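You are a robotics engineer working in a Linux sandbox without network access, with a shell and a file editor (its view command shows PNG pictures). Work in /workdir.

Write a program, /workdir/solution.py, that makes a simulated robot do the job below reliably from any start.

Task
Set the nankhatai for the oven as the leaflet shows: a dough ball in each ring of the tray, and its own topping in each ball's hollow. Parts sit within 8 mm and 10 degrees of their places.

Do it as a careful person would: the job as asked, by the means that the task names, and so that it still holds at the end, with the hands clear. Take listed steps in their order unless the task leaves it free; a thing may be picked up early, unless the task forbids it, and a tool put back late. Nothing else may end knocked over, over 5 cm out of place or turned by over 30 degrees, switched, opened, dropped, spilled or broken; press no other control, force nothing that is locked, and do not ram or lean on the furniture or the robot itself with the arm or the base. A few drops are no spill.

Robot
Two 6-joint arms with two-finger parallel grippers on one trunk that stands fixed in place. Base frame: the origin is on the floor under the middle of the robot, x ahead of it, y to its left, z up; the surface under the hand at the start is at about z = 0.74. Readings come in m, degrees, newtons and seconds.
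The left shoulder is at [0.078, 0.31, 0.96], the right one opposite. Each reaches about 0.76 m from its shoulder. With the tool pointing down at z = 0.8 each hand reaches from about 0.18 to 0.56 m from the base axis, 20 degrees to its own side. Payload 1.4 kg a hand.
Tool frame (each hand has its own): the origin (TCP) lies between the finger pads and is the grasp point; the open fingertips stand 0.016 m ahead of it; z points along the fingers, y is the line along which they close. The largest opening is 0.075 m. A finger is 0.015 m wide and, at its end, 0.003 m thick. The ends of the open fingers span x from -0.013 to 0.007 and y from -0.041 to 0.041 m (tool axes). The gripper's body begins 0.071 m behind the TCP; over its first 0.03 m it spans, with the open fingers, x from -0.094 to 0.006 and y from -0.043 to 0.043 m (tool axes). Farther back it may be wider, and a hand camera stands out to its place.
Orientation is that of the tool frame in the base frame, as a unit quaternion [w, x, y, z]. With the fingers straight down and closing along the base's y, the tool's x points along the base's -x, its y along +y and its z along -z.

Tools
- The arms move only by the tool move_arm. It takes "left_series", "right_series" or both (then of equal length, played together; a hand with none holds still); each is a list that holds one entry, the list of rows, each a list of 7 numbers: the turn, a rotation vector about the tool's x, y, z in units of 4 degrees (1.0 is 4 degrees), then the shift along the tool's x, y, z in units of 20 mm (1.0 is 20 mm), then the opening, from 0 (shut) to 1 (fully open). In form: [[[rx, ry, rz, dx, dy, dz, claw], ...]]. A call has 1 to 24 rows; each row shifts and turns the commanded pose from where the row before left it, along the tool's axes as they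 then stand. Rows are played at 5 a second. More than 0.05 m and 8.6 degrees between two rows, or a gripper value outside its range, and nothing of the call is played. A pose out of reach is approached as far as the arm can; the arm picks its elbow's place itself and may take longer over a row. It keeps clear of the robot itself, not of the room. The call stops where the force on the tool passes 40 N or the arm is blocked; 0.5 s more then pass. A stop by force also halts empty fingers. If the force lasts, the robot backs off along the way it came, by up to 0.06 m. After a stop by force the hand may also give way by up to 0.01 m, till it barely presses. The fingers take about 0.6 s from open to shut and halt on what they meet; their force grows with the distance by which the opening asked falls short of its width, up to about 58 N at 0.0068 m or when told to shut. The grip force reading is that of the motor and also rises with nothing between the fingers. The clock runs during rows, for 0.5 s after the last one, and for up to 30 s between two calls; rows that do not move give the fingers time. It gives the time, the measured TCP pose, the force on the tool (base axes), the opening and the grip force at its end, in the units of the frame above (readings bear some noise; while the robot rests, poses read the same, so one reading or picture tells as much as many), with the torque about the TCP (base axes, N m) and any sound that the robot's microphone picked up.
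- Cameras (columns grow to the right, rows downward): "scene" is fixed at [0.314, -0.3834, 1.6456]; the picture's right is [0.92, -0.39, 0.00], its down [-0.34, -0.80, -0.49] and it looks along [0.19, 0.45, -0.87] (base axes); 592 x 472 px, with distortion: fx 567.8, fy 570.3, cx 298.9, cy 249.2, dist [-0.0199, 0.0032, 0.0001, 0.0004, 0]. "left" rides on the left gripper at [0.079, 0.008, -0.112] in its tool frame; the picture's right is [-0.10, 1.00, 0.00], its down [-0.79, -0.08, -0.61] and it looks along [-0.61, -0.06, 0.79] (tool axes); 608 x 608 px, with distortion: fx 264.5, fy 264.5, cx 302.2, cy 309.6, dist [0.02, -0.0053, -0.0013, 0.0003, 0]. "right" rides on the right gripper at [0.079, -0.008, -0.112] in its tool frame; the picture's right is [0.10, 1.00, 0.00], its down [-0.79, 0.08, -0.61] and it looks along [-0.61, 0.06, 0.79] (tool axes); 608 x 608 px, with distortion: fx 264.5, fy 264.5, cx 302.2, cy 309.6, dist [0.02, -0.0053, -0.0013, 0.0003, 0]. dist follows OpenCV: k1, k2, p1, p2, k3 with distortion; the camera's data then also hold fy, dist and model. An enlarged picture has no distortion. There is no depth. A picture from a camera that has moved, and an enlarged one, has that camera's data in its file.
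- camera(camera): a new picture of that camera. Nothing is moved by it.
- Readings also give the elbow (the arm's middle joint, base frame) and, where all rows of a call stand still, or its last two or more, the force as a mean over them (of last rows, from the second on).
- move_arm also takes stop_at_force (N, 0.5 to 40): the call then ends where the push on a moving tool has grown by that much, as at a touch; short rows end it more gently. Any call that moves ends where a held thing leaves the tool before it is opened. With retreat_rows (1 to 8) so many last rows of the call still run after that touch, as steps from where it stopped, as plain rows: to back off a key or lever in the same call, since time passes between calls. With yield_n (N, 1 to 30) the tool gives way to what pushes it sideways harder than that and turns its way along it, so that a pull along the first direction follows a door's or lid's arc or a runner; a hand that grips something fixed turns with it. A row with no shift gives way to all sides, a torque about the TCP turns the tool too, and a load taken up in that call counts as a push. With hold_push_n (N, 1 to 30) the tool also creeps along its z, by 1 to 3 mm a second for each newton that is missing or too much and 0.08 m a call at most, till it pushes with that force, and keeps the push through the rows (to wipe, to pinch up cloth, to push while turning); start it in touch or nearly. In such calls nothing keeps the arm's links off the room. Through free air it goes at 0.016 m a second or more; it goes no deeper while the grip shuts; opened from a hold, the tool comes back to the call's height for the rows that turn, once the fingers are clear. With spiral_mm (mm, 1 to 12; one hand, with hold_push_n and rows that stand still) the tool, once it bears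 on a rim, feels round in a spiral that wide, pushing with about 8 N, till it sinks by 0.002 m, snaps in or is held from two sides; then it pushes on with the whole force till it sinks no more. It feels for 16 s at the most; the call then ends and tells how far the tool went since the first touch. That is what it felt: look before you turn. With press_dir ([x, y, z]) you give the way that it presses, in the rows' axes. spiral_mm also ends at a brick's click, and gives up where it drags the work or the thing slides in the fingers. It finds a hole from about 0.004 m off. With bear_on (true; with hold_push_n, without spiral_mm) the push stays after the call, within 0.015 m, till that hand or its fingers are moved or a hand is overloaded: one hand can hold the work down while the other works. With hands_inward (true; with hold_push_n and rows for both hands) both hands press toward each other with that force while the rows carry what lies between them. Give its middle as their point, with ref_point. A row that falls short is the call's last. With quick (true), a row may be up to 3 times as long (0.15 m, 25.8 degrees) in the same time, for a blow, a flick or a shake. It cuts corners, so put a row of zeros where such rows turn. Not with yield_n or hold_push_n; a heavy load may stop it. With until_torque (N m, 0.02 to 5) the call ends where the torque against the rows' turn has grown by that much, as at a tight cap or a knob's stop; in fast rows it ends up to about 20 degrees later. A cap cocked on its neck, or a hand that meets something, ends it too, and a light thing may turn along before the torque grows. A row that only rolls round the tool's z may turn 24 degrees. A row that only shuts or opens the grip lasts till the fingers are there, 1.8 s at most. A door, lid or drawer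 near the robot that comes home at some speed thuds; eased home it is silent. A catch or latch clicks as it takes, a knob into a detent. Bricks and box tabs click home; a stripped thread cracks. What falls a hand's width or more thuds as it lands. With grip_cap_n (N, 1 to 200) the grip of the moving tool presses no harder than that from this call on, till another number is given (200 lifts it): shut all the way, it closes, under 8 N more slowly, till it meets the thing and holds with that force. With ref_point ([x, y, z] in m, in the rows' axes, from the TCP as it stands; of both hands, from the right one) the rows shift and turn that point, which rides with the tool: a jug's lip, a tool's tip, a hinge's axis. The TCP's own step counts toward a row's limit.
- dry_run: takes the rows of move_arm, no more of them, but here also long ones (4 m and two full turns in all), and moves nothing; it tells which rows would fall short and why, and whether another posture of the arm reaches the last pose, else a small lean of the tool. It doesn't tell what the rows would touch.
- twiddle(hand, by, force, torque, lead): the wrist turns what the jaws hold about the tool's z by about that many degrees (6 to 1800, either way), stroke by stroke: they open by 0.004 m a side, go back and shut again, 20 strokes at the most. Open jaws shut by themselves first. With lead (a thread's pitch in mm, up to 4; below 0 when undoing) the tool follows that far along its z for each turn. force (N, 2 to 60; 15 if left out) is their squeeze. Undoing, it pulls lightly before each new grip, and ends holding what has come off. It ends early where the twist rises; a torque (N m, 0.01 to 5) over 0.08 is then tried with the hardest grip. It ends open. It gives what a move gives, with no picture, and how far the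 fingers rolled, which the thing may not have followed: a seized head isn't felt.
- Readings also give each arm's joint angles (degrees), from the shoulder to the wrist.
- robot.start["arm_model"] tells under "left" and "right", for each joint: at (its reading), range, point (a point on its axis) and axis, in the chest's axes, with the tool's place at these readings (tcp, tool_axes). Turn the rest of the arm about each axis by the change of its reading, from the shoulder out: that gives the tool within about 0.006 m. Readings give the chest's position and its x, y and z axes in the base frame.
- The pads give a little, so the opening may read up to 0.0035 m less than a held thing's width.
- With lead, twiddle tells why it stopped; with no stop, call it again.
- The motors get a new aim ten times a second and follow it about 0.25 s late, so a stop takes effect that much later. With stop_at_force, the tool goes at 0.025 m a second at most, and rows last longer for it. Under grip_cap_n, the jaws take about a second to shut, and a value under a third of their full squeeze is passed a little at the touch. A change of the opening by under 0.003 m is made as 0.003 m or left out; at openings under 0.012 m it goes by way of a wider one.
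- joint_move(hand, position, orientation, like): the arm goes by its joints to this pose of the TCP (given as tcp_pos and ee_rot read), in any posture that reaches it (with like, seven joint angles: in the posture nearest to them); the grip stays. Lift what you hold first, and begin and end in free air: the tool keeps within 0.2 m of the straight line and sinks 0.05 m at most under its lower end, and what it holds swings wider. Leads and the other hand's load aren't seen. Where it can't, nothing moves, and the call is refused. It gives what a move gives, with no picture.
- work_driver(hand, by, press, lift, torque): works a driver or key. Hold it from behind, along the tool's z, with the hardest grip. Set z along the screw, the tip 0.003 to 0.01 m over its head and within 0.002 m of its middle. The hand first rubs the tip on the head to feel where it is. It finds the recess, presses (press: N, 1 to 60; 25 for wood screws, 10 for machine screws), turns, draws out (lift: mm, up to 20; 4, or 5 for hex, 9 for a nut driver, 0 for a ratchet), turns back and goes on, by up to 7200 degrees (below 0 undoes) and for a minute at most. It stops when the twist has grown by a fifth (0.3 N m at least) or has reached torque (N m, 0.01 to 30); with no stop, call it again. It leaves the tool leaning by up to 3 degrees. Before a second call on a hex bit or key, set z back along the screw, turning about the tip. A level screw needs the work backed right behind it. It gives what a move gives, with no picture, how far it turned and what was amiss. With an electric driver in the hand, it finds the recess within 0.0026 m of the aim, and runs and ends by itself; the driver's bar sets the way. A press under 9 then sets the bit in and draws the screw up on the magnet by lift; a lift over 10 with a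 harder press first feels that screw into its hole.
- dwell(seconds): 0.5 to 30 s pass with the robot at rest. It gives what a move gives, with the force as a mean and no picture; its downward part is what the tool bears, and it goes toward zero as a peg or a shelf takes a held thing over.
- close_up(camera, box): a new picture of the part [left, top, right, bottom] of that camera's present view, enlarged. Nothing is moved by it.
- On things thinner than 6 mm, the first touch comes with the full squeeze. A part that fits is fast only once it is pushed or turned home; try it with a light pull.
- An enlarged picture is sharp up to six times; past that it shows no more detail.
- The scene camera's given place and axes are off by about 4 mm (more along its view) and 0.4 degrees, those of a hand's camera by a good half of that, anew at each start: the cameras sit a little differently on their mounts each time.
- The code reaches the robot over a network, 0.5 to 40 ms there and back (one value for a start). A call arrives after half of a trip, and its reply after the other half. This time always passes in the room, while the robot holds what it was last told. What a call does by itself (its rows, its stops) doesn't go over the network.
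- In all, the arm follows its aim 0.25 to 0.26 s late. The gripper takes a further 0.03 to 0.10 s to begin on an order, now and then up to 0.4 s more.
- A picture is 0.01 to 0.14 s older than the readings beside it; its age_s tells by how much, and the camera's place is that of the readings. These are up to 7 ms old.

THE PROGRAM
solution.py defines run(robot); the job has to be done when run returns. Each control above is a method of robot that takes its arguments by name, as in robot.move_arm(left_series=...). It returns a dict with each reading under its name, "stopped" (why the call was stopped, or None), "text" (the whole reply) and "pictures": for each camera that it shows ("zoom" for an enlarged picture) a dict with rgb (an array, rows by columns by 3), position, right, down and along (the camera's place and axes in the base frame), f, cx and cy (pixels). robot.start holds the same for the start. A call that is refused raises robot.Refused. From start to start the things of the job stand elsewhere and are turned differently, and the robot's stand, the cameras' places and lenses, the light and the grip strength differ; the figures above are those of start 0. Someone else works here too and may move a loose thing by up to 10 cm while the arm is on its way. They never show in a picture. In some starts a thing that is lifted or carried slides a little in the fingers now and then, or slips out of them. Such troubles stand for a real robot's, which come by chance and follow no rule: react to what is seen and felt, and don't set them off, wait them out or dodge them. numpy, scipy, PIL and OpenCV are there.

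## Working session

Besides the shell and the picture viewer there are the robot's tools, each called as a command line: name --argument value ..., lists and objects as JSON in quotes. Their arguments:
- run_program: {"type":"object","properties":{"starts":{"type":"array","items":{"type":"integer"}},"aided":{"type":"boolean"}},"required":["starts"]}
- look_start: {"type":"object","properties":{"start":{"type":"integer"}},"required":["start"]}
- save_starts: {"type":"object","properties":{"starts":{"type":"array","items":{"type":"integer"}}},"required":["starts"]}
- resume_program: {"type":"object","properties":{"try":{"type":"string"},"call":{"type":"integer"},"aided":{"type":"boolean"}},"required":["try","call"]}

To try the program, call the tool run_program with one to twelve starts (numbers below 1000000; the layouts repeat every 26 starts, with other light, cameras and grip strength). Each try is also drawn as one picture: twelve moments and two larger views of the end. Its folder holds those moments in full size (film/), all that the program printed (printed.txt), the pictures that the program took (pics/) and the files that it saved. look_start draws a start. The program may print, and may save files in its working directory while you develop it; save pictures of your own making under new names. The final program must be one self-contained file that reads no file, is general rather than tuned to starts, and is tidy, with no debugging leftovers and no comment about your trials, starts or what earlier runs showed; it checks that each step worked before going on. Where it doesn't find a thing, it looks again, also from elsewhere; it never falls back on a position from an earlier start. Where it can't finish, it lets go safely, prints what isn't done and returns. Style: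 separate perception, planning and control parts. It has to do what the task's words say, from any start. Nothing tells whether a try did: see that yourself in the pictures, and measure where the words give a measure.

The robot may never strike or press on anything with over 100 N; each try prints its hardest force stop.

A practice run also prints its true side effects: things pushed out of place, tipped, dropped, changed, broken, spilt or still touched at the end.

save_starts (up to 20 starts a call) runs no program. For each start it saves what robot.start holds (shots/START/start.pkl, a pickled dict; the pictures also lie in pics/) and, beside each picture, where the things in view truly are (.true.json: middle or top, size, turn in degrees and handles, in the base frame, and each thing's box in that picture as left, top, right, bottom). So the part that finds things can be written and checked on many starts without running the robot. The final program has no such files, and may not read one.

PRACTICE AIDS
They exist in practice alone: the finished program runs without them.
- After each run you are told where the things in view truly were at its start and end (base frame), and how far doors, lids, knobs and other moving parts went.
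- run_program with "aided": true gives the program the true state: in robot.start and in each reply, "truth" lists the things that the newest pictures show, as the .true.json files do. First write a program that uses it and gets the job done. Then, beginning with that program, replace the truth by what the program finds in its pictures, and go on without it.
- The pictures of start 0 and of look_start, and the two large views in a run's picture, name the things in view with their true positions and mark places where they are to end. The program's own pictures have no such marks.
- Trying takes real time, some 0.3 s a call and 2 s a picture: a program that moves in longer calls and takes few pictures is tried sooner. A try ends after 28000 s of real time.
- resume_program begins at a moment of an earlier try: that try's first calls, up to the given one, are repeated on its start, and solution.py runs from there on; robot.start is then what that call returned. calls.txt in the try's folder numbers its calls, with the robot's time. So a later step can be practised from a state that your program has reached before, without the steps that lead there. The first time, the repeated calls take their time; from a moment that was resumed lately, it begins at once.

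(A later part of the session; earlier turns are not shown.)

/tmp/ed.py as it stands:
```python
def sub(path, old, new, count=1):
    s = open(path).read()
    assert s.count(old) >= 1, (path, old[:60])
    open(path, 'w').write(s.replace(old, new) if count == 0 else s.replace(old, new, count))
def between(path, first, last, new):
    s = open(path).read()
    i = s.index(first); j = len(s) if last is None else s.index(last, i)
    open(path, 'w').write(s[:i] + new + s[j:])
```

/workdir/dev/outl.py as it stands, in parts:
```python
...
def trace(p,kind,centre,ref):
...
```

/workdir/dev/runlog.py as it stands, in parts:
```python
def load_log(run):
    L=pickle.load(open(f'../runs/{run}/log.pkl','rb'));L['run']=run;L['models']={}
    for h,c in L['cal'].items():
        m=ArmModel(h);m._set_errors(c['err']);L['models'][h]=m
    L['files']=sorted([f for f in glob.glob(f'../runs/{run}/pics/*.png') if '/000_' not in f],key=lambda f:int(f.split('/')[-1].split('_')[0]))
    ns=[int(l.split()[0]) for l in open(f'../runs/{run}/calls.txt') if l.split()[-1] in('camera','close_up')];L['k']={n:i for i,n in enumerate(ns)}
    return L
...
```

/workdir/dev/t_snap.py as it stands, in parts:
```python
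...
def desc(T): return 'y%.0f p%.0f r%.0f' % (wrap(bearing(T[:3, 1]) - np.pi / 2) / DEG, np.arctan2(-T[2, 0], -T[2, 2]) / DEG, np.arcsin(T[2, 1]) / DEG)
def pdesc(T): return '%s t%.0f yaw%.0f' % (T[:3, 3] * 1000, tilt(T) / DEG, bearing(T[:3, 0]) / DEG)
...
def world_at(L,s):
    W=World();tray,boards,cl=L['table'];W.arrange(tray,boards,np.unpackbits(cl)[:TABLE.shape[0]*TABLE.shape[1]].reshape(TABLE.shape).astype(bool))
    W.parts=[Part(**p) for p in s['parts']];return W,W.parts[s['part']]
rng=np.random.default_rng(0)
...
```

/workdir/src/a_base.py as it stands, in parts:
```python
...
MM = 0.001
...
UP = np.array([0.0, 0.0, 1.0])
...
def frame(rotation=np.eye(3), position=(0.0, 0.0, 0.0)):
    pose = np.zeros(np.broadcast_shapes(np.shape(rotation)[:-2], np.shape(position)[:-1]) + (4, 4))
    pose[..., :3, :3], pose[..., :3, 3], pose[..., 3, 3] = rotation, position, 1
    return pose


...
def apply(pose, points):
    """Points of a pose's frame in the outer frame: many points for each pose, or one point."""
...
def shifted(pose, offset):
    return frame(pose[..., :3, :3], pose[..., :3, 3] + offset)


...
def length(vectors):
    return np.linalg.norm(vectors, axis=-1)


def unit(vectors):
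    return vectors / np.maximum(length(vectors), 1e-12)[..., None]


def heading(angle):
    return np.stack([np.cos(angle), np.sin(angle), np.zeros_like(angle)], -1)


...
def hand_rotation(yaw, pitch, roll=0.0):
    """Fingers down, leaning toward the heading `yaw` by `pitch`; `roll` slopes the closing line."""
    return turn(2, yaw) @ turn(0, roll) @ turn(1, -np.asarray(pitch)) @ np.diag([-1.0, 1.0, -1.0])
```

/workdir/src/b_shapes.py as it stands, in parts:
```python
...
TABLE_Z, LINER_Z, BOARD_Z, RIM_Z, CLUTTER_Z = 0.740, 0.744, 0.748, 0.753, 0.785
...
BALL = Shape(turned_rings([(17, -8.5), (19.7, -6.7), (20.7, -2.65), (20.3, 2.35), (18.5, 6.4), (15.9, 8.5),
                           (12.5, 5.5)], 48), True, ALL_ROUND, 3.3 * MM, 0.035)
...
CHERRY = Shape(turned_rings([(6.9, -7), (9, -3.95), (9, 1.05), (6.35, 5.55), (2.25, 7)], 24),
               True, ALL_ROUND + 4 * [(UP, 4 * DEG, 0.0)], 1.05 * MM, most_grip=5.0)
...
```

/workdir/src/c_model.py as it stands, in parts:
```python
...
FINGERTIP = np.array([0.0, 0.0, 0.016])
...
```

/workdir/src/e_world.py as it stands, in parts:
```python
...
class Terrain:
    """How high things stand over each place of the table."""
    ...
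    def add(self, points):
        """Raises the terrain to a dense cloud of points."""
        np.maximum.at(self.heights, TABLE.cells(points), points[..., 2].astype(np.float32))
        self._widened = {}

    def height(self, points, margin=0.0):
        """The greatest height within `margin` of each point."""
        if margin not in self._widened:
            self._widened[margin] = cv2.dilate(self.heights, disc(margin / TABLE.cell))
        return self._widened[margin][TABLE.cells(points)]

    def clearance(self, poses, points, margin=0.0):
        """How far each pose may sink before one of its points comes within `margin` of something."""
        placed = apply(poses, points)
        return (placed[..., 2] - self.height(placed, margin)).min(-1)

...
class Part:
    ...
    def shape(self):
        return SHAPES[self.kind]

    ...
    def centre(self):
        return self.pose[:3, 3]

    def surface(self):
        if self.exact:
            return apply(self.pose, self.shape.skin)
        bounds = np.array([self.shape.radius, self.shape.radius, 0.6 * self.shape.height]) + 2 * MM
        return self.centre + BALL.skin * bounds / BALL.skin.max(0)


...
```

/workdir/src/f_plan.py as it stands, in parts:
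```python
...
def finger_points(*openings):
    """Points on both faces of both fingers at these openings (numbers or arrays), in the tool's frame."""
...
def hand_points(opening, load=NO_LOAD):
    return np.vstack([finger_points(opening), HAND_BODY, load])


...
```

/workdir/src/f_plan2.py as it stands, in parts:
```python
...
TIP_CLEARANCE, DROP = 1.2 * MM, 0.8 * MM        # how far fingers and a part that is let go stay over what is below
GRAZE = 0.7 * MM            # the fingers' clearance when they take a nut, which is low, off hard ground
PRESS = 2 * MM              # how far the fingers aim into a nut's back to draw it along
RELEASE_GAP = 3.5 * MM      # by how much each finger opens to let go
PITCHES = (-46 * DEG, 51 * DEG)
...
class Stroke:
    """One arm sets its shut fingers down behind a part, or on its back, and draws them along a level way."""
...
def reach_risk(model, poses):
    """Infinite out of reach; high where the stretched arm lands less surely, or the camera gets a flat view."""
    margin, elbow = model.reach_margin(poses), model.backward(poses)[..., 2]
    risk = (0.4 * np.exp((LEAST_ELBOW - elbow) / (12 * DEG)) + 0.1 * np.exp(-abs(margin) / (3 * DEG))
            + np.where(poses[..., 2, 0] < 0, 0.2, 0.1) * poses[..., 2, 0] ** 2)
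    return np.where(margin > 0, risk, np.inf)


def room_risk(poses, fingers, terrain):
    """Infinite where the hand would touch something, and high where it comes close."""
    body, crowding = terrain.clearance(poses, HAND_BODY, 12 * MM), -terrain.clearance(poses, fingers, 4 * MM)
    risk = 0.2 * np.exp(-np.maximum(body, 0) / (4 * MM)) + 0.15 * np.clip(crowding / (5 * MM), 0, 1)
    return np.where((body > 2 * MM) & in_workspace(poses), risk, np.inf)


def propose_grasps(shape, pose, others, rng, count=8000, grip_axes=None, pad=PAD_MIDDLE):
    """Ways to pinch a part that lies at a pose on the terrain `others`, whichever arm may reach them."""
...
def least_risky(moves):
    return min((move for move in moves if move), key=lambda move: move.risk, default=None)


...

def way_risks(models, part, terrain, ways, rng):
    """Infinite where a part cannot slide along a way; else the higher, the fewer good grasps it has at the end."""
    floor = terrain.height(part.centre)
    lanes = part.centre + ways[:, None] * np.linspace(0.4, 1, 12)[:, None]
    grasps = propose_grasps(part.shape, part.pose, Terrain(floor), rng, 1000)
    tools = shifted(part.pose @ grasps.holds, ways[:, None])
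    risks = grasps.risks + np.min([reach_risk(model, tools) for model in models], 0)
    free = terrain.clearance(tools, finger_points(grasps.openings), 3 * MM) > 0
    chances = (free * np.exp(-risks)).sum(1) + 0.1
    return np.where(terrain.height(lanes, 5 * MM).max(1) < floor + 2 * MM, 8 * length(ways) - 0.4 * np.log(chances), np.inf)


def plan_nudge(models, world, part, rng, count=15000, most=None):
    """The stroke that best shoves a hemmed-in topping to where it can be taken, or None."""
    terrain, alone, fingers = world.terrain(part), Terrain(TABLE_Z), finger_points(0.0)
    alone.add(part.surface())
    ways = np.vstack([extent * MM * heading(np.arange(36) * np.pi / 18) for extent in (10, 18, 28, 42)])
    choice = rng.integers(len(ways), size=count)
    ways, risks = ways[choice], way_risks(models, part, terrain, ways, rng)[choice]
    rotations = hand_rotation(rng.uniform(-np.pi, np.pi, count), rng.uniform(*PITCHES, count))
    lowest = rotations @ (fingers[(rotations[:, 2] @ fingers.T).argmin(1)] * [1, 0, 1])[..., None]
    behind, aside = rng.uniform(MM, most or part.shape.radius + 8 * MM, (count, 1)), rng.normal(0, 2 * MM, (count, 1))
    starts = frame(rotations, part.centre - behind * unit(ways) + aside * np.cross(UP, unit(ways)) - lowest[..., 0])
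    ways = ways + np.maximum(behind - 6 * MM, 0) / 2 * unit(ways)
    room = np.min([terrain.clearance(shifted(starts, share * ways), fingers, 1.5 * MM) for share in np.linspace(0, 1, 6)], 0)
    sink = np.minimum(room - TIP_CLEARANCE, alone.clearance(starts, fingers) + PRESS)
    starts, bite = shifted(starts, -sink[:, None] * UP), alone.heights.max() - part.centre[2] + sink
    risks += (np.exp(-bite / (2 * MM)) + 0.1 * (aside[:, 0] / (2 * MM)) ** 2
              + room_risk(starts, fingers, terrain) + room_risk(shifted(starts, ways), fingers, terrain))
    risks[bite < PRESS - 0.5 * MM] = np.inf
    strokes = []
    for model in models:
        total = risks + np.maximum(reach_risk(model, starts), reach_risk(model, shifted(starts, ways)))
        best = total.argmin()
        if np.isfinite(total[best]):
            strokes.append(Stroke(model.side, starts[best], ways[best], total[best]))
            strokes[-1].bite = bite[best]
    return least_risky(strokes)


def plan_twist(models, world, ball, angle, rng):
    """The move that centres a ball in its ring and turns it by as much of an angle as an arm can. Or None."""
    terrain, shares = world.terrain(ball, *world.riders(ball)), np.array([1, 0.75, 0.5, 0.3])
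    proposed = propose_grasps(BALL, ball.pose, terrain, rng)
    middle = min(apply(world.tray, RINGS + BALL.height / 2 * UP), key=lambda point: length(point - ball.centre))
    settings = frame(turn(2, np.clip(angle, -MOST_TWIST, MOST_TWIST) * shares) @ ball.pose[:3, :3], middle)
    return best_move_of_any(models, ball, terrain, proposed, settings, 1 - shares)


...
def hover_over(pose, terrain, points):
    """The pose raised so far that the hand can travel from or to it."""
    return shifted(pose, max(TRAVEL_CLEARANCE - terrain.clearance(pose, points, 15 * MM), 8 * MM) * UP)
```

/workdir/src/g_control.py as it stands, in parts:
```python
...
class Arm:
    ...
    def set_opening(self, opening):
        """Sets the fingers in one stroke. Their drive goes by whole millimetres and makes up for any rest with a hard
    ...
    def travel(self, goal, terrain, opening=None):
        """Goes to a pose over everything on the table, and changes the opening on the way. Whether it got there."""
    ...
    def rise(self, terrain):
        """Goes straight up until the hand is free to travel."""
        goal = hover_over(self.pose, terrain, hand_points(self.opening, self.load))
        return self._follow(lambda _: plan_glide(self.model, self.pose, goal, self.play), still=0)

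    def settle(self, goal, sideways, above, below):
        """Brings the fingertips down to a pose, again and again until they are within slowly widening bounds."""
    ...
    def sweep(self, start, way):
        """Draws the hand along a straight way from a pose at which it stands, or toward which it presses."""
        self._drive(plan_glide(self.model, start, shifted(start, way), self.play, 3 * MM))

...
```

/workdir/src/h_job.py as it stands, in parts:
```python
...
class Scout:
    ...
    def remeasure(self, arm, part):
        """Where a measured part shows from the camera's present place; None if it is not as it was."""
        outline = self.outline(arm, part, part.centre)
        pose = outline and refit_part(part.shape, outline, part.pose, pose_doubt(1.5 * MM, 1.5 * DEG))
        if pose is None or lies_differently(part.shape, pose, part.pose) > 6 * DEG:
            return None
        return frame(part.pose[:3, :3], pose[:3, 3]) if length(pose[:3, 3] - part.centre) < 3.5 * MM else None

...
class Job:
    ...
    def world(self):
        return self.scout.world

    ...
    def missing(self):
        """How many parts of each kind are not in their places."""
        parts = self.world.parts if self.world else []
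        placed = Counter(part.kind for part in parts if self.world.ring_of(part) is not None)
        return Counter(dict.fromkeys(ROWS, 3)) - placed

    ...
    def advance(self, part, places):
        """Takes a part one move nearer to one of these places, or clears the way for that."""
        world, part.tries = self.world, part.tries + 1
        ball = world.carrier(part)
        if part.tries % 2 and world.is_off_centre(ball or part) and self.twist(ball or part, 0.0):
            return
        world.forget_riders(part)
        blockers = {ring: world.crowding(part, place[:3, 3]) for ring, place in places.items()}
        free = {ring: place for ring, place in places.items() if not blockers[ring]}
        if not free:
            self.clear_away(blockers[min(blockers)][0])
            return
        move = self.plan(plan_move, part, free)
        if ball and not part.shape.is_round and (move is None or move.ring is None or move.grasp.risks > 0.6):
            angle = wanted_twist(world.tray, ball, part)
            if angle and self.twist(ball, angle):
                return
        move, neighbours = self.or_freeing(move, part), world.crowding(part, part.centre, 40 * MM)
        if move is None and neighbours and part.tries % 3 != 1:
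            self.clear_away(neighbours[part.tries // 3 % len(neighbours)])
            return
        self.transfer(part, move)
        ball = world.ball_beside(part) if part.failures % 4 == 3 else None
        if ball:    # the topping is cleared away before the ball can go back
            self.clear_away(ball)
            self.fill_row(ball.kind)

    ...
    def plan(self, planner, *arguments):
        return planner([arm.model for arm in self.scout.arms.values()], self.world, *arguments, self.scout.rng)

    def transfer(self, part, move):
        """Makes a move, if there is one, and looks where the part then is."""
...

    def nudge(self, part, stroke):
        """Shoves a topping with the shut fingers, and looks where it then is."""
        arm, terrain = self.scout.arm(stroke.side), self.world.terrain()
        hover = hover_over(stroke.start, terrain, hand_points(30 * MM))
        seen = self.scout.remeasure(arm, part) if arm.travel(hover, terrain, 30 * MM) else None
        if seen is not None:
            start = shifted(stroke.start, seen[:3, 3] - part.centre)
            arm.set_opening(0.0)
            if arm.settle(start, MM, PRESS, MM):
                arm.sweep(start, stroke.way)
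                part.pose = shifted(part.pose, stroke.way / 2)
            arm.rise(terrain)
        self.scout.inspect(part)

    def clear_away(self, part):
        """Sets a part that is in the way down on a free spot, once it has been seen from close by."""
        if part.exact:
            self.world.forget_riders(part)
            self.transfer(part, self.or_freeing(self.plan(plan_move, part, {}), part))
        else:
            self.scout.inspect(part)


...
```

```bash
cd /workdir; for s in 177 179 183 181; do echo == $s; tail -n +6 runs/038_start$s/trace.txt | grep -v "opening\|observe" | sed 's/array//g; s/  */ /g' | cut -c1-175; done
```

```text
== 177
[81 183s] inspect almond [586.7 -98.8 745.2] t0 yaw-28 30 | err [-1.2 -1.1 1.2] true t0 dyaw 0 
[81 183s] NUDGE almond ('right', 'y24 p35 r0', 'tip', ([-2.2, -0.1, 5.3]), 'way', ([ 24.4, 14.1, 0.0]), 'bite 2.4 risk -0.59')
[83 191s] remeasure almond [-0.7 0.2 -0.9] ok | err [-1.9 -0.9 0.4] true t0 dyaw 0
[89 201s] settle True calls 5 miss [ 0.9 -0.1 1.2] rot [ 0.1 -0.0 -0.1] elbow 86 F [-3.9, -1.4, 2.3]
[90 204s] sweep miss [-0.3 -0.5 1.2] F [-5.2, -2.2, 1.3]
[94 210s] inspect almond [599.0 -91.7 745.2] GONE | err [-12.9 -9.2 1.2] true t0 dyaw -3
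[94 210s] RESULT False bite 2.4 way [ 24.4 14.1] moved [ 12.2 7.1 0.0] tilt 0 -> 0 turned 0
[99 222s] inspect pistachio [ 425.0 -171.3 745.8] t76 yaw74 24 | err [-118.7 -33.0 -7.2] true t0 dyaw 163 
[99 222s] NUDGE pistachio ('right', 'y-4 p-10 r0', 'tip', ([ 0.9, 10.8, 2.5]), 'way', ([-15.5, -26.9, 0.0]), 'bite 4.1 risk -1.44')
[101 230s] remeasure pistachio [-1.1 0.6 0.3] ok | err [-119.8 -32.3 -6.9] true t0 dyaw 163
[103 233s] settle True calls 1 miss [ 0.5 -0.4 1.5] rot [ 0.2 -0.0 -0.1] elbow 78 F [-3.8, -0.8, 0.9]
[104 236s] sweep miss [-0.8 -0.1 -2.2] F [3.4, 1.2, -0.2]
[108 240s] inspect pistachio [ 417.2 -184.7 745.8] GONE | err [-126.6 -46.3 -7.2] true t0 dyaw 163
[108 240s] RESULT False bite 4.1 way [-15.5 -26.9] moved [ -7.8 -13.5 0.0] tilt 76 -> 76 turned 0
[113 249s] inspect cherry [509.9 -83.5 747.6] t157 yaw-48 25 | err [-0.9 -0.0 0.6] true t161 dyaw 0 
[113 249s] NUDGE cherry ('right', 'y-35 p30 r0', 'tip', ([18.6, -0.2, 0.4]), 'way', ([-22.1, -3.9, 0.0]), 'bite 11.4 risk -1.22')
[115 260s] remeasure cherry [-0.3 -0.0 -0.3] ok | err [-1.2 -0.1 0.3] true t161 dyaw 0
[119 266s] settle True calls 3 miss [ 0.5 -0.2 1.7] rot [ 0.3 -0.4 -0.1] elbow 76 F [-3.7, -1.7, 2.1]
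[120 269s] sweep miss [ 2.1 0.9 0.2] F [3.7, 2.7, -1.2]
[126 280s] inspect cherry [490.8 -85.1 747.5] t158 yaw-165 22 | err [-1.0 0.6 0.5] true t161 dyaw 0 
[126 280s] RESULT True bite 11.4 way [-22.1 -3.9] moved [-19.1 -1.6 -0.1] tilt 157 -> 158 turned -117
[126 280s] NUDGE cherry ('right', 'y-4 p23 r0', 'tip', ([ 2.5, -1.3, 7.1]), 'way', ([ 9.4, 3.4, 0.0]), 'bite 4.0 risk -1.16')
[128 291s] remeasure cherry [-0.1 0.3 -0.1] ok | err [-1.0 0.9 0.4] true t161 dyaw 0
[131 296s] settle True calls 2 miss [ 0.5 0.4 1.4] rot [-0.0 -0.2 -0.0] elbow 91 F [-3.4, -2.4, 1.3]
[132 298s] sweep miss [-0.3 1.6 1.3] F [-3.3, -2.1, 0.9]
[138 309s] inspect cherry [491.1 -86.5 747.0] t180 yaw165 39 | err [-1.7 0.2 0.0] true t180 dyaw 0 
[138 309s] RESULT True bite 4.0 way [ 9.4 3.4] moved [ 0.3 -1.4 -0.5] tilt 158 -> 180 turned -30
[143 320s] inspect pistachio [ 615.3 -221.0 753.0] t0 yaw-170 25 | err [ 71.2 -84.6 0.0] true t0 dyaw -81 
[143 320s] NUDGE pistachio ('right', 'y-15 p32 r0', 'tip', ([21.2, 4.6, -0.9]), 'way', ([-14.9, -5.4, 0.0]), 'bite 8.8 risk -1.07')
[145 329s] remeasure pistachio [-0.3 -0.7 -0.5] ok | err [ 70.9 -85.3 -0.5] true t0 dyaw -81
[147 333s] settle True calls 1 miss [ 0.7 0.0 1.4] rot [-0.2 -0.2 0.0] elbow 69 F [-5.4, -1.9, 0.1]
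[148 335s] sweep miss [ 2.4 3.1 0.4] F [4.8, 1.1, -0.9]
[154 345s] inspect pistachio [ 611.4 -225.0 753.0] t0 yaw-170 28 | err [ 68.2 -88.5 0.0] true t0 dyaw -80 
[154 345s] RESULT True bite 8.8 way [-14.9 -5.4] moved [-3.9 -4.0 0.0] tilt 0 -> 0 turned 0
[154 345s] NUDGE pistachio ('right', 'y25 p33 r0', 'tip', ([ 7.0, 2.1, 6.0]), 'way', ([-10.0, 0.0, 0.0]), 'bite 2.0 risk -0.91')
[156 350s] remeasure pistachio [-0.3 -0.2 -0.5] ok | err [ 67.9 -88.7 -0.5] true t0 dyaw -80
[160 357s] settle True calls 3 miss [ 0.9 0.1 2.4] rot [-0.1 -0.5 -0.3] elbow 81 F [-3.7, -1.2, 1.6]
[161 359s] sweep miss [ 4.4 1.3 3.6] F [4.9, 0.8, -0.1]
[167 371s] inspect pistachio [ 607.9 -224.9 753.0] t0 yaw-171 19 | err [ 64.7 -88.4 0.0] true t0 dyaw -80 
[167 371s] RESULT True bite 2.0 way [-10.0 0.0] moved [-3.5 0.1 0.0] tilt 0 -> 0 turned -1
[168 377s] real 423s cpu 91s
== 179
[84 201s] inspect almond [ 621.7 2.5 744.5] t0 yaw109 21 | err [-0.5 -0.5 0.5] true t0 dyaw -1 
[84 201s] NUDGE almond ('left', 'y-37 p42 r0', 'tip', ([ 2.6, -3.5, 6.2]), 'way', ([ 7.3, 41.4, 0.0]), 'bite 2.0 risk 0.28')
[88 216s] remeasure almond [-0.1 -0.1 -0.2] ok | err [-0.6 -0.6 0.3] true t0 dyaw -1
[91 221s] settle True calls 2 miss [ 0.3 -0.1 1.4] rot [-0.2 0.2 -0.1] elbow 60 F [-4.8, 2.6, 1.4]
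[92 225s] sweep miss [-3.1 -1.1 -5.2] F [4.7, -1.8, -1.5]
[96 229s] inspect almond [ 625.3 23.2 744.5] GONE | err [ 3.2 17.2 0.5] true t0 dyaw 0
[96 229s] RESULT False bite 2.0 way [ 7.3 41.4] moved [ 3.6 20.7 0.0] tilt 0 -> 0 turned 0
[103 244s] inspect pistachio [420.8 -37.7 749.9] t52 yaw17 9,23 | err [-2.5 -1.1 0.9] true t52 dyaw -0 
[103 244s] NUDGE pistachio ('right', 'y141 p-5 r0', 'tip', ([20.0, 2.4, -0.3]), 'way', ([-22.0, -8.0, 0.0]), 'bite 9.3 risk -1.67')
[108 262s] remeasure pistachio [ 0.9 1.6 0.3] ok | err [-1.5 0.5 1.2] true t52 dyaw -0
[111 267s] settle True calls 2 miss [ 0.0 0.5 1.3] rot [ 0.6 0.4 -0.1] elbow 80 F [-1.8, -1.5, 0.4]
[112 270s] sweep miss [ 2.0 -0.8 -1.4] F [3.2, 2.1, -1.9]
[119 282s] inspect pistachio [410.9 -37.1 745.0] t0 yaw29 23 | err [-1.4 0.5 0.0] true t0 dyaw 0 
[119 282s] RESULT True bite 9.3 way [-22.0 -8.0] moved [-9.9 0.5 -4.9] tilt 52 -> 0 turned 13
[119 282s] NUDGE pistachio ('right', 'y-58 p-13 r0', 'tip', ([-1.1, 2.0, 3.8]), 'way', ([-13.8, 11.6, 0.0]), 'bite 2.5 risk -1.56')
[121 291s] remeasure pistachio [ 0.4 0.4 0.7] ok | err [-1.0 0.8 0.7] true t0 dyaw 0
[125 298s] settle True calls 3 miss [ 0.5 0.2 0.8] rot [-0.2 -0.2 0.0] elbow 84 F [-3.8, -2.3, 1.8]
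[126 300s] sweep miss [ 4.5 -1.1 1.0] F [2.8, 1.3, -0.2]
[132 309s] inspect pistachio [400.2 -28.0 745.0] t0 yaw30 24 | err [-2.0 0.6 0.0] true t0 dyaw -0 
[132 309s] RESULT True bite 2.5 way [-13.8 11.6] moved [-10.7 9.1 0.0] tilt 0 -> 0 turned 1
[137 320s] inspect almond [ 423.1 53.5 744.5] t180 yaw22 17 | err [-0.8 0.0 0.5] true t180 dyaw -1 
[137 320s] NUDGE almond ('left', 'y40 p6 r0', 'tip', ([16.3, 0.2, -2.6]), 'way', ([-12.4, 4.5, 0.0]), 'bite 7.7 risk -2.05')
[140 335s] remeasure almond [-0.2 0.2 0.8] ok | err [-1.0 0.3 1.2] true t180 dyaw -1
[143 340s] settle True calls 2 miss [-0.6 0.1 0.3] rot [-0.3 0.1 -0.1] elbow 81 F [-3.1, 1.5, 0.7]
[144 342s] sweep miss [ 0.4 0.2 -0.9] F [2.7, -1.4, -0.8]
[152 355s] inspect almond [ 414.2 58.6 744.5] t180 yaw31 8,22 | err [ 0.3 1.1 0.5] true t180 dyaw -1 
[152 355s] RESULT True bite 7.7 way [-12.4 4.5] moved [-8.9 5.1 0.0] tilt 180 -> 180 turned 8
[152 355s] NUDGE almond ('left', 'y67 p-10 r0', 'tip', ([ 0.2, -5.4, 3.4]), 'way', ([-9.8, 1.7, 0.0]), 'bite 2.0 risk -1.87')
[154 366s] remeasure almond [-0.8 -0.8 0.4] ok | err [-0.5 0.4 0.9] true t180 dyaw -1
[157 370s] settle True calls 2 miss [ 0.2 -0.0 1.3] rot [-0.6 0.1 0.2] elbow 94 F [-2.1, 2.2, 2.1]
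[158 372s] sweep miss [ 2.5 -1.5 1.2] F [3.9, -0.6, -0.2]
[167 387s] inspect almond [ 410.6 55.9 744.5] t180 yaw31 9,24 | err [-0.4 0.5 0.5] true t180 dyaw -1 
[167 387s] RESULT True bite 2.0 way [-9.8 1.7] moved [-3.7 -2.7 -0.0] tilt 180 -> 180 turned -0
[172 399s] inspect cherry [ 514.2 60.1 747.0] t0 yaw0 11 | err [-0.7 0.4 0.0] true t0 dyaw 0 
[172 399s] NUDGE cherry ('left', 'y-38 p28 r0', 'tip', ([13.2, -3.9, 4.2]), 'way', ([-43.0, 7.6, 0.0]), 'bite 5.4 risk -1.48')
[174 409s] remeasure cherry [ 0.5 0.3 0.2] ok | err [-0.2 0.7 0.2] true t0 dyaw 0
[177 414s] settle True calls 2 miss [ 0.4 0.0 -0.1] rot [ 0.2 -0.1 -0.1] elbow 84 F [-2.2, 1.0, 1.7]
[178 417s] sweep miss [ 1.1 2.3 -2.3] F [2.9, -0.7, -2.3]
[184 429s] inspect cherry [ 486.9 55.8 746.3] t0 yaw0 24 | err [-1.1 0.2 -0.7] true t0 dyaw 0 
[184 429s] RESULT True bite 5.4 way [-43.0 7.6] moved [-27.3 -4.3 -0.7] tilt 0 -> 0 turned 0
[184 429s] NUDGE cherry ('left', 'y-135 p-16 r0', 'tip', ([ 4.9, 3.0, 6.5]), 'way', ([-13.8, 11.6, 0.0]), 'bite 2.0 risk -1.37')
[187 444s] remeasure cherry [ 0.3 -0.9 0.1] ok | err [-0.7 -0.7 -0.7] true t0 dyaw 0
[191 450s] settle True calls 3 miss [ 0.8 -0.5 2.0] rot [-0.2 -0.3 -0.2] elbow 72 F [-2.1, 2.9, 1.1]
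[192 453s] sweep miss [ 4.6 -3.6 2.0] F [2.9, -2.4, 0.9]
[198 462s] inspect cherry [ 478.0 64.6 747.0] t0 yaw138 48 | err [ 0.1 -0.0 0.0] true t0 dyaw 0 
[198 462s] RESULT True bite 2.0 way [-13.8 11.6] moved [-8.9 8.8 0.7] tilt 0 -> 0 turned 138
[200 469s] real 483s cpu 103s
== 183
[83 200s] inspect almond [ 607.6 -123.2 746.5] t70 yaw-72 22 | err [-0.4 -3.2 0.5] true t72 dyaw 0 
[83 200s] NUDGE almond ('right', 'y13 p33 r0', 'tip', ([-10.6, 3.5, 5.7]), 'way', ([22.3, -3.9, 0.0]), 'bite 4.4 risk -1.27')
[85 206s] remeasure almond [-0.7 2.8 -1.5] ok | err [-1.2 -0.4 -1.0] true t72 dyaw 0
[89 212s] settle True calls 3 miss [ 0.9 0.3 2.3] rot [-0.1 -0.4 -0.1] elbow 74 F [-4.0, -1.7, 1.2]
[90 215s] sweep miss [-1.4 4.1 -1.7] F [-4.3, -0.9, 0.2]
[96 224s] inspect almond [ 621.1 -115.2 744.5] t180 yaw-82 10 | err [-0.1 2.0 0.5] true t180 dyaw 0 
[96 224s] RESULT True bite 4.4 way [22.3 -3.9] moved [13.4 8.0 -2.0] tilt 70 -> 180 turned -9
[96 224s] NUDGE almond ('right', 'y42 p40 r0', 'tip', ([ 3.2, 4.2, 6.0]), 'way', ([ -0.0, -10.0, 0.0]), 'bite 2.0 risk -0.62')
[98 233s] remeasure almond [ 0.5 -1.5 -1.4] ok | err [ 0.4 0.5 -0.9] true t180 dyaw 0
[101 238s] settle True calls 2 miss [ 0.8 0.1 2.2] rot [ 0.2 -0.2 0.1] elbow 69 F [-4.7, -1.4, 1.0]
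[102 239s] sweep miss [ 1.0 2.4 0.9] F [4.4, 1.2, -0.8]
[108 252s] inspect almond [ 621.3 -116.4 741.2] t180 yaw-79 23 | err [ 0.1 0.8 -2.8] true t180 dyaw 1 
[108 252s] RESULT True bite 2.0 way [ -0.0 -10.0] moved [ 0.2 -1.2 -3.2] tilt 180 -> 180 turned 3
[113 264s] inspect pistachio [ 610.3 -268.3 745.0] t0 yaw77 15 | err [165.9 17.8 -8.0] true t0 dyaw 133 
[113 264s] NUDGE pistachio ('right', 'y-15 p28 r0', 'tip', ([ 1.9, 6.1, 4.1]), 'way', ([ 5.4, -9.4, 0.0]), 'bite 3.5 risk -0.54')
[115 271s] remeasure pistachio [-1.0 -1.0 -0.8] ok | err [164.8 16.9 -8.8] true t0 dyaw 133
[120 279s] settle True calls 4 miss [-1.0 -0.2 0.5] rot [-0.5 -0.1 -0.2] elbow 68 F [-4.3, -1.2, 1.7]
[121 281s] sweep miss [ 0.5 0.7 0.9] F [-5.3, 1.4, 0.7]
[127 293s] inspect pistachio [ 615.5 -273.5 745.0] t0 yaw76 16 | err [171.1 12.7 -8.0] true t0 dyaw 132 
[127 293s] RESULT True bite 3.5 way [ 5.4 -9.4] moved [ 5.1 -5.2 0.0] tilt 0 -> 0 turned -1
[127 293s] NUDGE pistachio ('right', 'y-15 p32 r0', 'tip', ([ 2.5, 0.2, 5.8]), 'way', ([ 8.7, -5.0, 0.0]), 'bite 2.2 risk -0.54')
[129 299s] remeasure pistachio [-1.8 -0.6 -2.6] ok | err [169.2 12.0 -10.6] true t0 dyaw 132
[134 307s] settle True calls 4 miss [-0.7 -0.3 0.0] rot [-0.3 -0.0 -0.0] elbow 74 F [-3.6, 0.1, 1.0]
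[135 309s] sweep miss [ 1.7 2.3 2.3] F [-6.0, -0.8, 0.4]
[141 320s] inspect pistachio [ 623.9 -275.1 745.0] t0 yaw76 24 | err [179.6 11.1 -8.0] true t0 dyaw 132 
[141 320s] RESULT True bite 2.2 way [ 8.7 -5.0] moved [ 8.5 -1.6 0.0] tilt 0 -> 0 turned 0
[147 332s] inspect almond [ 406.2 -146.5 743.3] t0 yaw96 13 | err [ 2.4 -0.7 -0.7] true t0 dyaw 0 
[147 332s] NUDGE almond ('right', 'y43 p34 r0', 'tip', ([ 3.5, 1.2, 5.9]), 'way', ([-21.4, 18.0, 0.0]), 'bite 1.6 risk -1.28')
[149 340s] remeasure almond [-0.4 0.3 1.0] ok | err [ 2.0 -0.4 0.3] true t0 dyaw 0
[151 343s] settle True calls 1 miss [-0.6 -0.5 -0.6] rot [ 0.0 0.2 0.0] elbow 132 F [-2.7, -0.9, 2.8]
[152 346s] sweep miss [ 2.5 -2.6 1.1] F [2.7, 0.4, -1.4]
[156 350s] inspect almond [ 395.5 -137.5 743.3] GONE | err [-8.4 8.2 -0.7] true t0 dyaw 0
[156 350s] RESULT False bite 1.6 way [-21.4 18.0] moved [-10.7 9.0 0.0] tilt 0 -> 0 turned 0
[161 359s] inspect pistachio [ 486.3 -120.8 753.0] t0 yaw15 22 | err [ 40.2 164.0 0.0] true t0 dyaw 71 
[161 359s] NUDGE pistachio ('right', 'y133 p3 r0', 'tip', ([-9.7, 19.0, -3.5]), 'way', ([ 5.1, -14.1, 0.0]), 'bite 8.8 risk -1.76')
[164 370s] remeasure pistachio [ 1.9 -0.9 -0.9] ok | err [ 42.1 163.1 -0.9] true t0 dyaw 71
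[168 377s] settle True calls 3 miss [ 0.3 -0.3 1.2] rot [ 0.1 -0.1 -0.1] elbow 79 F [-3.7, -1.7, -0.1]
[169 379s] sweep miss [ 0.3 0.4 0.1] F [1.0, 0.7, 0.7]
[175 389s] inspect pistachio [ 490.0 -132.0 753.0] t0 yaw20 16 | err [ 44.1 152.7 0.0] true t0 dyaw 76 
[175 389s] RESULT True bite 8.8 way [ 5.1 -14.1] moved [ 3.8 -11.3 0.0] tilt 0 -> 0 turned 5
[175 389s] NUDGE pistachio ('right', 'y-90 p-13 r0', 'tip', ([ 1.0, 8.1, 3.8]), 'way', ([-6.4, -7.7, 0.0]), 'bite 2.4 risk -1.52')
[178 402s] remeasure pistachio CHANGED ok | err [ 44.1 152.7 0.0] true t0 dyaw 76
[183 412s] inspect pistachio [ 488.8 -131.1 753.0] t0 yaw21 25 | err [ 42.8 153.7 0.0] true t0 dyaw 76 
[183 412s] RESULT True bite 2.4 way [-6.4 -7.7] moved [-1.3 0.9 0.0] tilt 0 -> 0 turned 0
[184 416s] real 447s cpu 97s
== 181
[91 202s] inspect almond [ 652.9 59.7 748.0] MIRAGE BAD2,BAD9 | err [ 127.1 254.5 2.0] true t72 dyaw -166
[96 214s] inspect almond [ 526.4 -194.6 746.5] t72 yaw167 26 | err [ 1.0 0.0 0.5] true t72 dyaw 1 
[96 214s] NUDGE almond ('right', 'y-95 p-7 r0', 'tip', ([-4.1, 17.0, 3.3]), 'way', ([ 7.3, -19.9, 0.0]), 'bite 4.5 risk -1.50')
[98 222s] remeasure almond [ 0.8 0.1 -0.0] ok | err [ 1.8 0.1 0.5] true t72 dyaw 1
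[100 226s] settle True calls 1 miss [-0.3 0.1 1.1] rot [-0.0 0.2 -0.0] elbow 84 F [-3.3, -0.3, 1.1]
[101 228s] sweep miss [ 1.0 -0.6 0.8] F [-3.7, -1.1, 0.8]
[107 238s] inspect almond [ 522.1 -206.8 744.5] t180 yaw157 20 | err [-0.2 1.7 0.5] true t180 dyaw -0 
[107 238s] RESULT True bite 4.5 way [ 7.3 -19.9] moved [ -4.2 -12.3 -2.1] tilt 72 -> 180 turned -10
[107 238s] NUDGE almond ('right', 'y110 p-4 r0', 'tip', ([ 1.6, -4.2, 2.8]), 'way', ([ 6.2, -16.9, 0.0]), 'bite 2.0 risk -1.49')
[110 250s] remeasure almond [ 1.5 -1.4 0.4] ok | err [ 1.3 0.3 0.9] true t180 dyaw -0
[112 253s] settle True calls 1 miss [-0.6 -0.3 1.1] rot [-0.6 -0.1 0.3] elbow 81 F [-3.4, -0.6, 1.8]
[113 256s] sweep miss [ 0.1 -0.8 0.8] F [-2.8, -0.8, 1.9]
[119 266s] inspect almond [ 524.7 -209.0 744.5] t180 yaw158 18 | err [ 1.3 0.6 0.5] true t180 dyaw -0 
[119 266s] RESULT True bite 2.0 way [ 6.2 -16.9] moved [ 2.6 -2.2 0.0] tilt 180 -> 180 turned 1
[130 292s] inspect pistachio [ 513.6 33.2 745.6] t97 yaw174 2,6,6,6 | err [ 82.8 65.7 0.6] true t0 dyaw -86 
[130 292s] NUDGE pistachio ('left', 'y-9 p29 r0', 'tip', ([ 0.5, -0.6, 6.7]), 'way', ([ 24.2, -14.0, 0.0]), 'bite 1.8 risk -0.38')
[133 308s] remeasure pistachio [ 0.1 0.2 -0.3] ok | err [ 82.9 65.9 0.4] true t0 dyaw -86
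[136 313s] settle True calls 2 miss [-0.6 0.4 -0.8] rot [-0.3 0.1 -0.0] elbow 86 F [-2.7, 2.1, 1.3]
[137 316s] sweep miss [-0.2 -1.7 0.8] F [-3.0, 3.5, 1.2]
[147 334s] inspect pistachio [ 516.2 33.5 745.5] t98 yaw175 2,10,11 | err [ 85.4 66.0 0.5] true t0 dyaw -85 
[147 334s] RESULT True bite 1.8 way [ 24.2 -14.0] moved [ 2.6 0.3 -0.2] tilt 97 -> 98 turned 1
[147 334s] NUDGE pistachio ('left', 'y1 p47 r0', 'tip', ([ 1.6, -0.0, 7.4]), 'way', ([ 11.6, -13.8, 0.0]), 'bite 2.5 risk -0.57')
[149 341s] remeasure pistachio [ 0.1 -0.4 -0.0] ok | err [ 85.5 65.6 0.4] true t0 dyaw -85
[151 344s] settle True calls 1 miss [-0.6 -0.4 1.6] rot [-0.6 0.2 -0.4] elbow 103 F [-2.3, 1.3, 1.2]
[152 346s] sweep miss [ 1.0 0.3 -0.0] F [-3.1, 2.6, 0.9]
[158 355s] inspect pistachio [ 523.0 31.6 745.5] t98 yaw174 11 | err [ 92.2 64.2 0.5] true t0 dyaw -86 
[158 355s] RESULT True bite 2.5 way [ 11.6 -13.8] moved [ 6.8 -1.8 0.1] tilt 98 -> 98 turned -1
[164 370s] inspect almond [ 494.7 -190.2 750.3] t61 yaw145 18 | err [ 1.3 1.3 0.3] true t61 dyaw 1 
[164 370s] NUDGE almond ('right', 'y106 p3 r0', 'tip', ([-0.8, 20.3, -0.8]), 'way', ([ -0.0, -22.5, 0.0]), 'bite 10.1 risk -1.02')
[167 381s] remeasure almond [-0.5 -2.0 -0.6] ok | err [ 0.8 -0.7 -0.3] true t61 dyaw 1
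[170 386s] settle True calls 2 miss [ 0.0 -0.2 1.6] rot [-0.0 -0.3 -0.0] elbow 87 F [-3.1, -0.3, 0.3]
[171 388s] sweep miss [-0.4 0.5 -1.2] F [3.9, 1.8, -0.4]
[177 398s] inspect almond [ 487.1 -195.3 744.5] t0 yaw170 27 | err [ 0.7 0.1 0.5] true t0 dyaw 0 
[177 398s] RESULT True bite 10.1 way [ -0.0 -22.5] moved [-7.6 -5.2 -5.8] tilt 61 -> 0 turned 25
[177 398s] NUDGE almond ('right', 'y-77 p5 r0', 'tip', ([ 1.4, -4.0, 2.9]), 'way', ([ -6.2, -16.9, 0.0]), 'bite 2.0 risk -1.50')
[180 410s] remeasure almond [ 0.5 -0.2 0.6] ok | err [ 1.2 -0.1 1.1] true t0 dyaw 0
[185 418s] settle True calls 4 miss [ 0.7 -0.0 0.7] rot [ 0.1 -0.3 -0.1] elbow 91 F [-3.3, 0.6, 2.0]
[186 420s] sweep miss [ 2.3 1.2 1.1] F [2.3, 0.6, -0.2]
[192 429s] inspect almond [ 485.5 -202.5 744.5] t0 yaw170 29 | err [ 1.2 -0.0 0.5] true t0 dyaw 0 
[192 429s] RESULT True bite 2.0 way [ -6.2 -16.9] moved [-1.6 -7.2 0.0] tilt 0 -> 0 turned 0
[193 433s] real 457s cpu 106s
```

```bash
cd /workdir; python - <<'EOF'
import re,glob,collections
B=collections.defaultdict(lambda:[0,0,0])
for f in sorted(glob.glob('runs/03[567]_*/trace.txt')):
    L=open(f).read().split('\n'); cur=None
    for l in L:
        m=re.search(r'\] PLAN (\w+) \w+ w\S+ gap\S+ \S+ \S+ \S+ r([\d.]+)',l)
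        if m: cur=dict(kind=m[1],r=float(m[2]),go=False,lost=False); continue
        m=re.search(r'PLAN NONE (\w+)',l)
        if m: cur=dict(kind=m[1],r=9,go=False,lost=False); continue
        m=re.search(r"FREEING \(.*?'r([\d.]+)'",l)
        if m and cur and float(m[1])+.25<cur['r']: cur['r']=float(m[1])
        if 'TWIST' in l and 'None' not in l: cur=None
        if cur and 'settle' in l: cur['go']=True
        if cur and 'LOST' in l: cur['lost']=True
        if cur and cur['go'] and ('TRANSFER FAILED' in l or '] inspect' in l):
            if cur['kind'] in('almond','pistachio','cherry'):
                b=B[(cur['kind'],min(int(cur['r']/.4),5)*.4)]; b[0]+=1; b[1]+='FAILED' in l; b[2]+=cur['lost']
            cur=None
for k in sorted(B): print(k[0],'%.1f'%k[1],B[k])
EOF
```

```text
almond 0.0 [128, 5, 1]
almond 0.4 [96, 9, 3]
almond 0.8 [10, 5, 2]
almond 1.2 [2, 0, 0]
almond 1.6 [5, 2, 2]
cherry 0.0 [147, 6, 0]
cherry 0.4 [9, 0, 0]
pistachio 0.0 [144, 0, 0]
pistachio 0.4 [54, 7, 4]
pistachio 0.8 [57, 20, 13]
pistachio 1.2 [4, 2, 1]
pistachio 1.6 [1, 0, 0]
```

```bash
cd /workdir; python - <<'EOF'
exec(open('/tmp/ed.py').read())
p='src/f_plan2.py'
between(p,'def way_risks(','def plan_twist(','''def way_risks(models, part, terrain, ways, rng):
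    """Infinite where a part cannot slide along a way; else the higher, the fewer good grasps it has at the end."""
    floor = terrain.height(part.centre)
    grasps = propose_grasps(part.shape, part.pose, Terrain(floor), rng, 1000)
    tools = shifted(part.pose @ grasps.holds, ways[:, None])
    free = terrain.clearance(tools, finger_points(grasps.openings), 3 * MM) > 0
    chances = free * np.exp(-grasps.risks - np.min([reach_risk(model, tools) for model in models], 0))
    lanes = terrain.height(part.centre + ways[:, None] * np.linspace(0.4, 1, 12)[:, None], 5 * MM)
    return np.where(lanes.max(1) < floor + 2 * MM, 8 * length(ways) - 0.4 * np.log(chances.sum(1) + 0.1), np.inf)


def propose_strokes(part, terrain, ways, rng):
    """For each way: where the shut fingers begin to shove a part along it, how far they go, and the risk of missing."""
    count, fingers, alone = len(ways), finger_points(0.0), Terrain(TABLE_Z)
    alone.add(part.surface())
    rotations = hand_rotation(rng.uniform(-np.pi, np.pi, count), rng.uniform(*PITCHES, count))
    lowest = rotations @ (fingers[(rotations[:, 2] @ fingers.T).argmin(1)] * [1, 0, 1])[..., None]
    behind, aside = rng.uniform(MM, part.shape.radius + 8 * MM, (count, 1)), rng.normal(0, 2 * MM, (count, 1))
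    starts = frame(rotations, part.centre - behind * unit(ways) + aside * np.cross(UP, unit(ways)) - lowest[..., 0])
    ways = ways + (0.6 * behind + 2 * MM) * unit(ways)
    stages = [shifted(starts, share * ways) for share in np.linspace(0, 1, 7)]
    room = np.min([terrain.clearance(stage, fingers, 1.5 * MM) for stage in stages], 0)
    press = -MM if part.shape is CHERRY else PRESS      # a cherry is too soft to bear on
    sink = np.minimum(room - TIP_CLEARANCE, alone.clearance(starts, fingers) + press)
    starts, bite = shifted(starts, -sink[:, None] * UP), alone.heights.max() - part.centre[2] + sink
    risks = (50 * length(ways) * np.exp(-bite / (2.5 * MM)) + 0.1 * (aside[:, 0] / (2 * MM)) ** 2
             + room_risk(starts, fingers, terrain) + room_risk(shifted(starts, ways), fingers, terrain))
    return starts, ways, np.where(bite > 1.5 * MM, risks, np.inf)


def plan_nudge(models, world, part, rng, count=15000):
    """The stroke that best shoves a hemmed-in topping to where it can be taken, or None."""
    terrain = world.terrain(part)
    ways = np.vstack([extent * MM * heading(np.arange(36) * np.pi / 18) for extent in (10, 18, 28, 42)])
    ends = way_risks(models, part, terrain, ways, rng)
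    choice = np.resize(np.argsort(ends)[:60], count)
    starts, ways, risks = propose_strokes(part, terrain, ways[choice], rng)
    strokes = []
    for model in models:
        totals = ends[choice] + risks + np.maximum(reach_risk(model, starts), reach_risk(model, shifted(starts, ways)))
        best = totals.argmin()
        strokes.append(Stroke(model.side, starts[best], ways[best], totals[best]))
    return least_risky(stroke for stroke in strokes if np.isfinite(stroke.risk))


''')
sub(p,'PRESS = 2 * MM              #','PRESS = 2.5 * MM            #')
p='src/h_job.py'
between(p,'    def nudge(self','    def clear_away(self','''    def nudge(self, part):
        """Shoves a topping toward a place where it is easier to take, if an arm can. Whether that was tried."""
        stroke = self.plan(plan_nudge, part)
        if stroke is None:
            return False
        arm, terrain, opening = self.scout.arm(stroke.side), self.world.terrain(), 3 * part.shape.radius
        hover = hover_over(stroke.start, terrain, np.vstack([hand_points(opening), finger_points(0.0)]))
        seen = self.scout.remeasure(arm, part) if arm.travel(hover, terrain, opening) else None
        if seen is not None:
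            start = shifted(stroke.start, seen[:3, 3] - part.centre)
            arm.set_opening(0.0)
            if arm.settle(start, MM, PRESS, MM):
                arm.sweep(start, stroke.way)
                part.pose = shifted(part.pose, stroke.way / 2)
            arm.rise(terrain)
        part.exact = False
        return True

''')
sub(p,'''        self.transfer(part, move)
        ball = world.ball_beside''','''        hard = move is None or (move.grasp.risks > 1.3 and part.failures % 2)
        if hard and part.shape is not BALL and not ball and self.nudge(part):
            move = None
        self.transfer(part, move)
        ball = world.ball_beside''')
EOF
awk 'length>120' src/*.py
cat > dev/t_nudge.py <<'EOF'
exec(open('t_snap.py').read().split("if __name__")[0])
for a in sys.argv[1:]:
    run,r=a.split(':');lo,hi=map(int,r.split('-'));L=load_log(run);models=list(L['models'].values())
    for s in L['snaps']:
        if lo<=s['n']<=hi:
            W,part=world_at(L,s);print(run,s['n'],part.kind,pdesc(part.pose))
            for most in (1,2):
                t0=time.time();k=plan_nudge(models,W,part,rng)
                print('   ',k and (k.side,desc(k.start),'tip',(apply(k.start,FINGERTIP)-part.centre)*1000,'way',k.way*1000,'risk %.2f'%(k.risk)),'%.1fs'%(time.time()-t0))
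part.pose=shifted(part.pose,-0.03*UP);print(plan_nudge(models,W,part,rng))
part.pose=shifted(part.pose,[0.3,0,0.03]);print(plan_nudge(models,W,part,rng))
EOF
cd dev; python t_nudge.py 037_start177:400-406 037_start179:486-492 037_start183:436-441 037_start183:550-550 037_start181:745-745 037_start181:487-487 037_start180:438-438 | sed 's/array//g'; grep -n "PLAN NONE" -B1 ../runs/032_start147/trace.txt ../runs/035_start153/trace.txt | grep inspect | awk '{print $1,$2,$3,$4,$5,$6,$7,$8,$9,$10,$11}' | sed -n '1,3p;20,22p;45,50p'
```

```text
037_start177 401 almond [586.0 -98.1 744.5] t0 yaw-28
    ('right', 'y-4 p44 r0', 'tip', ([ 4.7, -1.3,  5.8]), 'way', ([  0.0,  12.6,   0.0]), 'risk -0.28') 4.5s
    ('right', 'y28 p31 r0', 'tip', ([ 3.6,  0.2,  4.8]), 'way', ([  0.0,  13.2,   0.0]), 'risk -0.60') 3.7s
037_start177 406 almond [586.9 -98.4 744.5] t0 yaw-28
    ('right', 'y14 p25 r0', 'tip', ([ 3.8, -0.1,  4.3]), 'way', ([  0.0,  12.8,   0.0]), 'risk -0.56') 4.0s
    ('right', 'y15 p29 r0', 'tip', ([ 3.2, -0.2,  4.6]), 'way', ([ 16.3,  13.6,   0.0]), 'risk -0.20') 3.8s
037_start179 486 almond [ 621.7    2.4  742.9] t0 yaw109
    ('left', 'y-6 p39 r0', 'tip', ([ 2.3, -5.7,  6.1]), 'way', ([ 16.7,  28.8,   0.0]), 'risk 1.04') 3.8s
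    ('right', 'y16 p41 r0', 'tip', ([ 1.9,  2.6,  6.4]), 'way', ([12.7, -4.6,  0.0]), 'risk 0.29') 2.6s
037_start179 492 almond [ 622.0    2.1  744.5] t0 yaw109
    ('right', 'y16 p41 r0', 'tip', ([ 2.0,  1.5,  5.6]), 'way', ([ 13.2,   0.0,   0.0]), 'risk -0.20') 3.6s
    ('left', 'y-11 p45 r0', 'tip', ([ 2.0, -2.0,  5.9]), 'way', ([12.8, -2.2,  0.0]), 'risk 0.02') 3.3s
037_start183 436 almond [ 607.2 -118.9  746.5] t70 yaw-72
    ('right', 'y-0 p36 r0', 'tip', ([-5.4,  1.3,  5.9]), 'way', ([25.5, -4.5,  0.0]), 'risk -1.16') 2.1s
    ('right', 'y47 p44 r0', 'tip', ([-5.4,  0.9,  6.6]), 'way', ([ 24.6,   4.3,   0.0]), 'risk -1.14') 2.4s
037_start183 441 almond [ 609.2 -118.0  746.5] t68 yaw-72
    ('right', 'y21 p35 r0', 'tip', ([-3.1,  1.6,  5.9]), 'way', ([ 24.4,   0.0,   0.0]), 'risk -1.14') 2.6s
    ('right', 'y16 p40 r0', 'tip', ([-6.4,  3.6,  6.3]), 'way', ([26.0, -4.6,  0.0]), 'risk -1.11') 2.7s
037_start183 550 almond [ 405.2 -146.7  743.9] t0 yaw94
    ('right', 'y-1 p-2 r0', 'tip', ([-5.2, -1.3,  2.1]), 'way', ([-23.5,  19.7,   0.0]), 'risk -1.36') 4.9s
    ('right', 'y137 p10 r0', 'tip', ([-2.7,  3.1,  3.5]), 'way', ([-19.6,   7.1,   0.0]), 'risk -1.31') 5.1s
037_start181 745 pistachio [ 513.3   33.5  745.6] t98 yaw174
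    ('left', 'y9 p33 r0', 'tip', ([ 7.1,  0.7,  7.1]), 'way', ([-10.4, -17.9,   0.0]), 'risk -0.43') 3.8s
    ('left', 'y-96 p26 r0', 'tip', ([ 1.6, -5.1,  6.3]), 'way', ([-13.3, -15.9,   0.0]), 'risk -0.63') 3.7s
037_start181 487 almond [ 525.0 -195.7  746.5] t71 yaw167
    ('right', 'y-91 p-2 r0', 'tip', ([  2.2,  11.3,   2.7]), 'way', ([ -8.1, -22.3,   0.0]), 'risk -1.51') 4.4s
    ('right', 'y-100 p-4 r0', 'tip', ([-0.3, 10.3,  3.0]), 'way', ([  4.0, -22.6,   0.0]), 'risk -1.50') 4.0s
037_start180 438 almond [ 638.5 -157.1  746.2] t71 yaw109
    ('right', 'y-11 p39 r0', 'tip', ([-1.4,  1.6,  6.5]), 'way', ([22.2, -8.1,  0.0]), 'risk -0.83') 2.7s
    ('right', 'y14 p42 r0', 'tip', ([-1.0,  3.0,  6.7]), 'way', ([ 20.1, -11.6,   0.0]), 'risk -0.78') 2.4s
None
None
../runs/032_start147/trace.txt-182-[487 1026s] inspect almond [553.7 -2.6 747.7] t180 yaw18 2,10,21 
../runs/032_start147/trace.txt-185-[498 1058s] inspect almond [553.5 -3.0 747.8] t180 yaw19 3,7,9,11 
../runs/032_start147/trace.txt-189-[537 1174s] inspect almond [553.4 -2.4 747.8] t180 yaw18 6,10,14 
../runs/032_start147/trace.txt-269-[788 1826s] inspect almond [ 639.8 29.6 747.7] t0 yaw-144 21
../runs/032_start147/trace.txt-272-[793 1838s] inspect almond [ 640.5 29.6 747.8] t0 yaw-144 20
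../runs/032_start147/trace.txt-275-[798 1853s] inspect almond [ 639.8 29.1 748.1] t0 yaw-144 15
../runs/035_start153/trace.txt-196-[499 1004s] inspect almond [ 629.1 10.1 744.6] t0 yaw123 23
../runs/035_start153/trace.txt-200-[505 1020s] inspect pistachio [614.5 -50.6 753.0] t0 yaw-61 17 
../runs/035_start153/trace.txt-204-[536 1103s] inspect almond [ 627.5 9.5 744.9] t0 yaw123 25
../runs/035_start153/trace.txt-207-[541 1118s] inspect almond [ 627.8 9.8 744.8] t0 yaw123 25
../runs/035_start153/trace.txt-220-[563 1162s] inspect pistachio [ 481.7 1.7 753.0] t0 yaw-43 26
../runs/035_start153/trace.txt-223-[568 1174s] inspect almond [ 627.0 10.5 745.7] t0 yaw123 26
```

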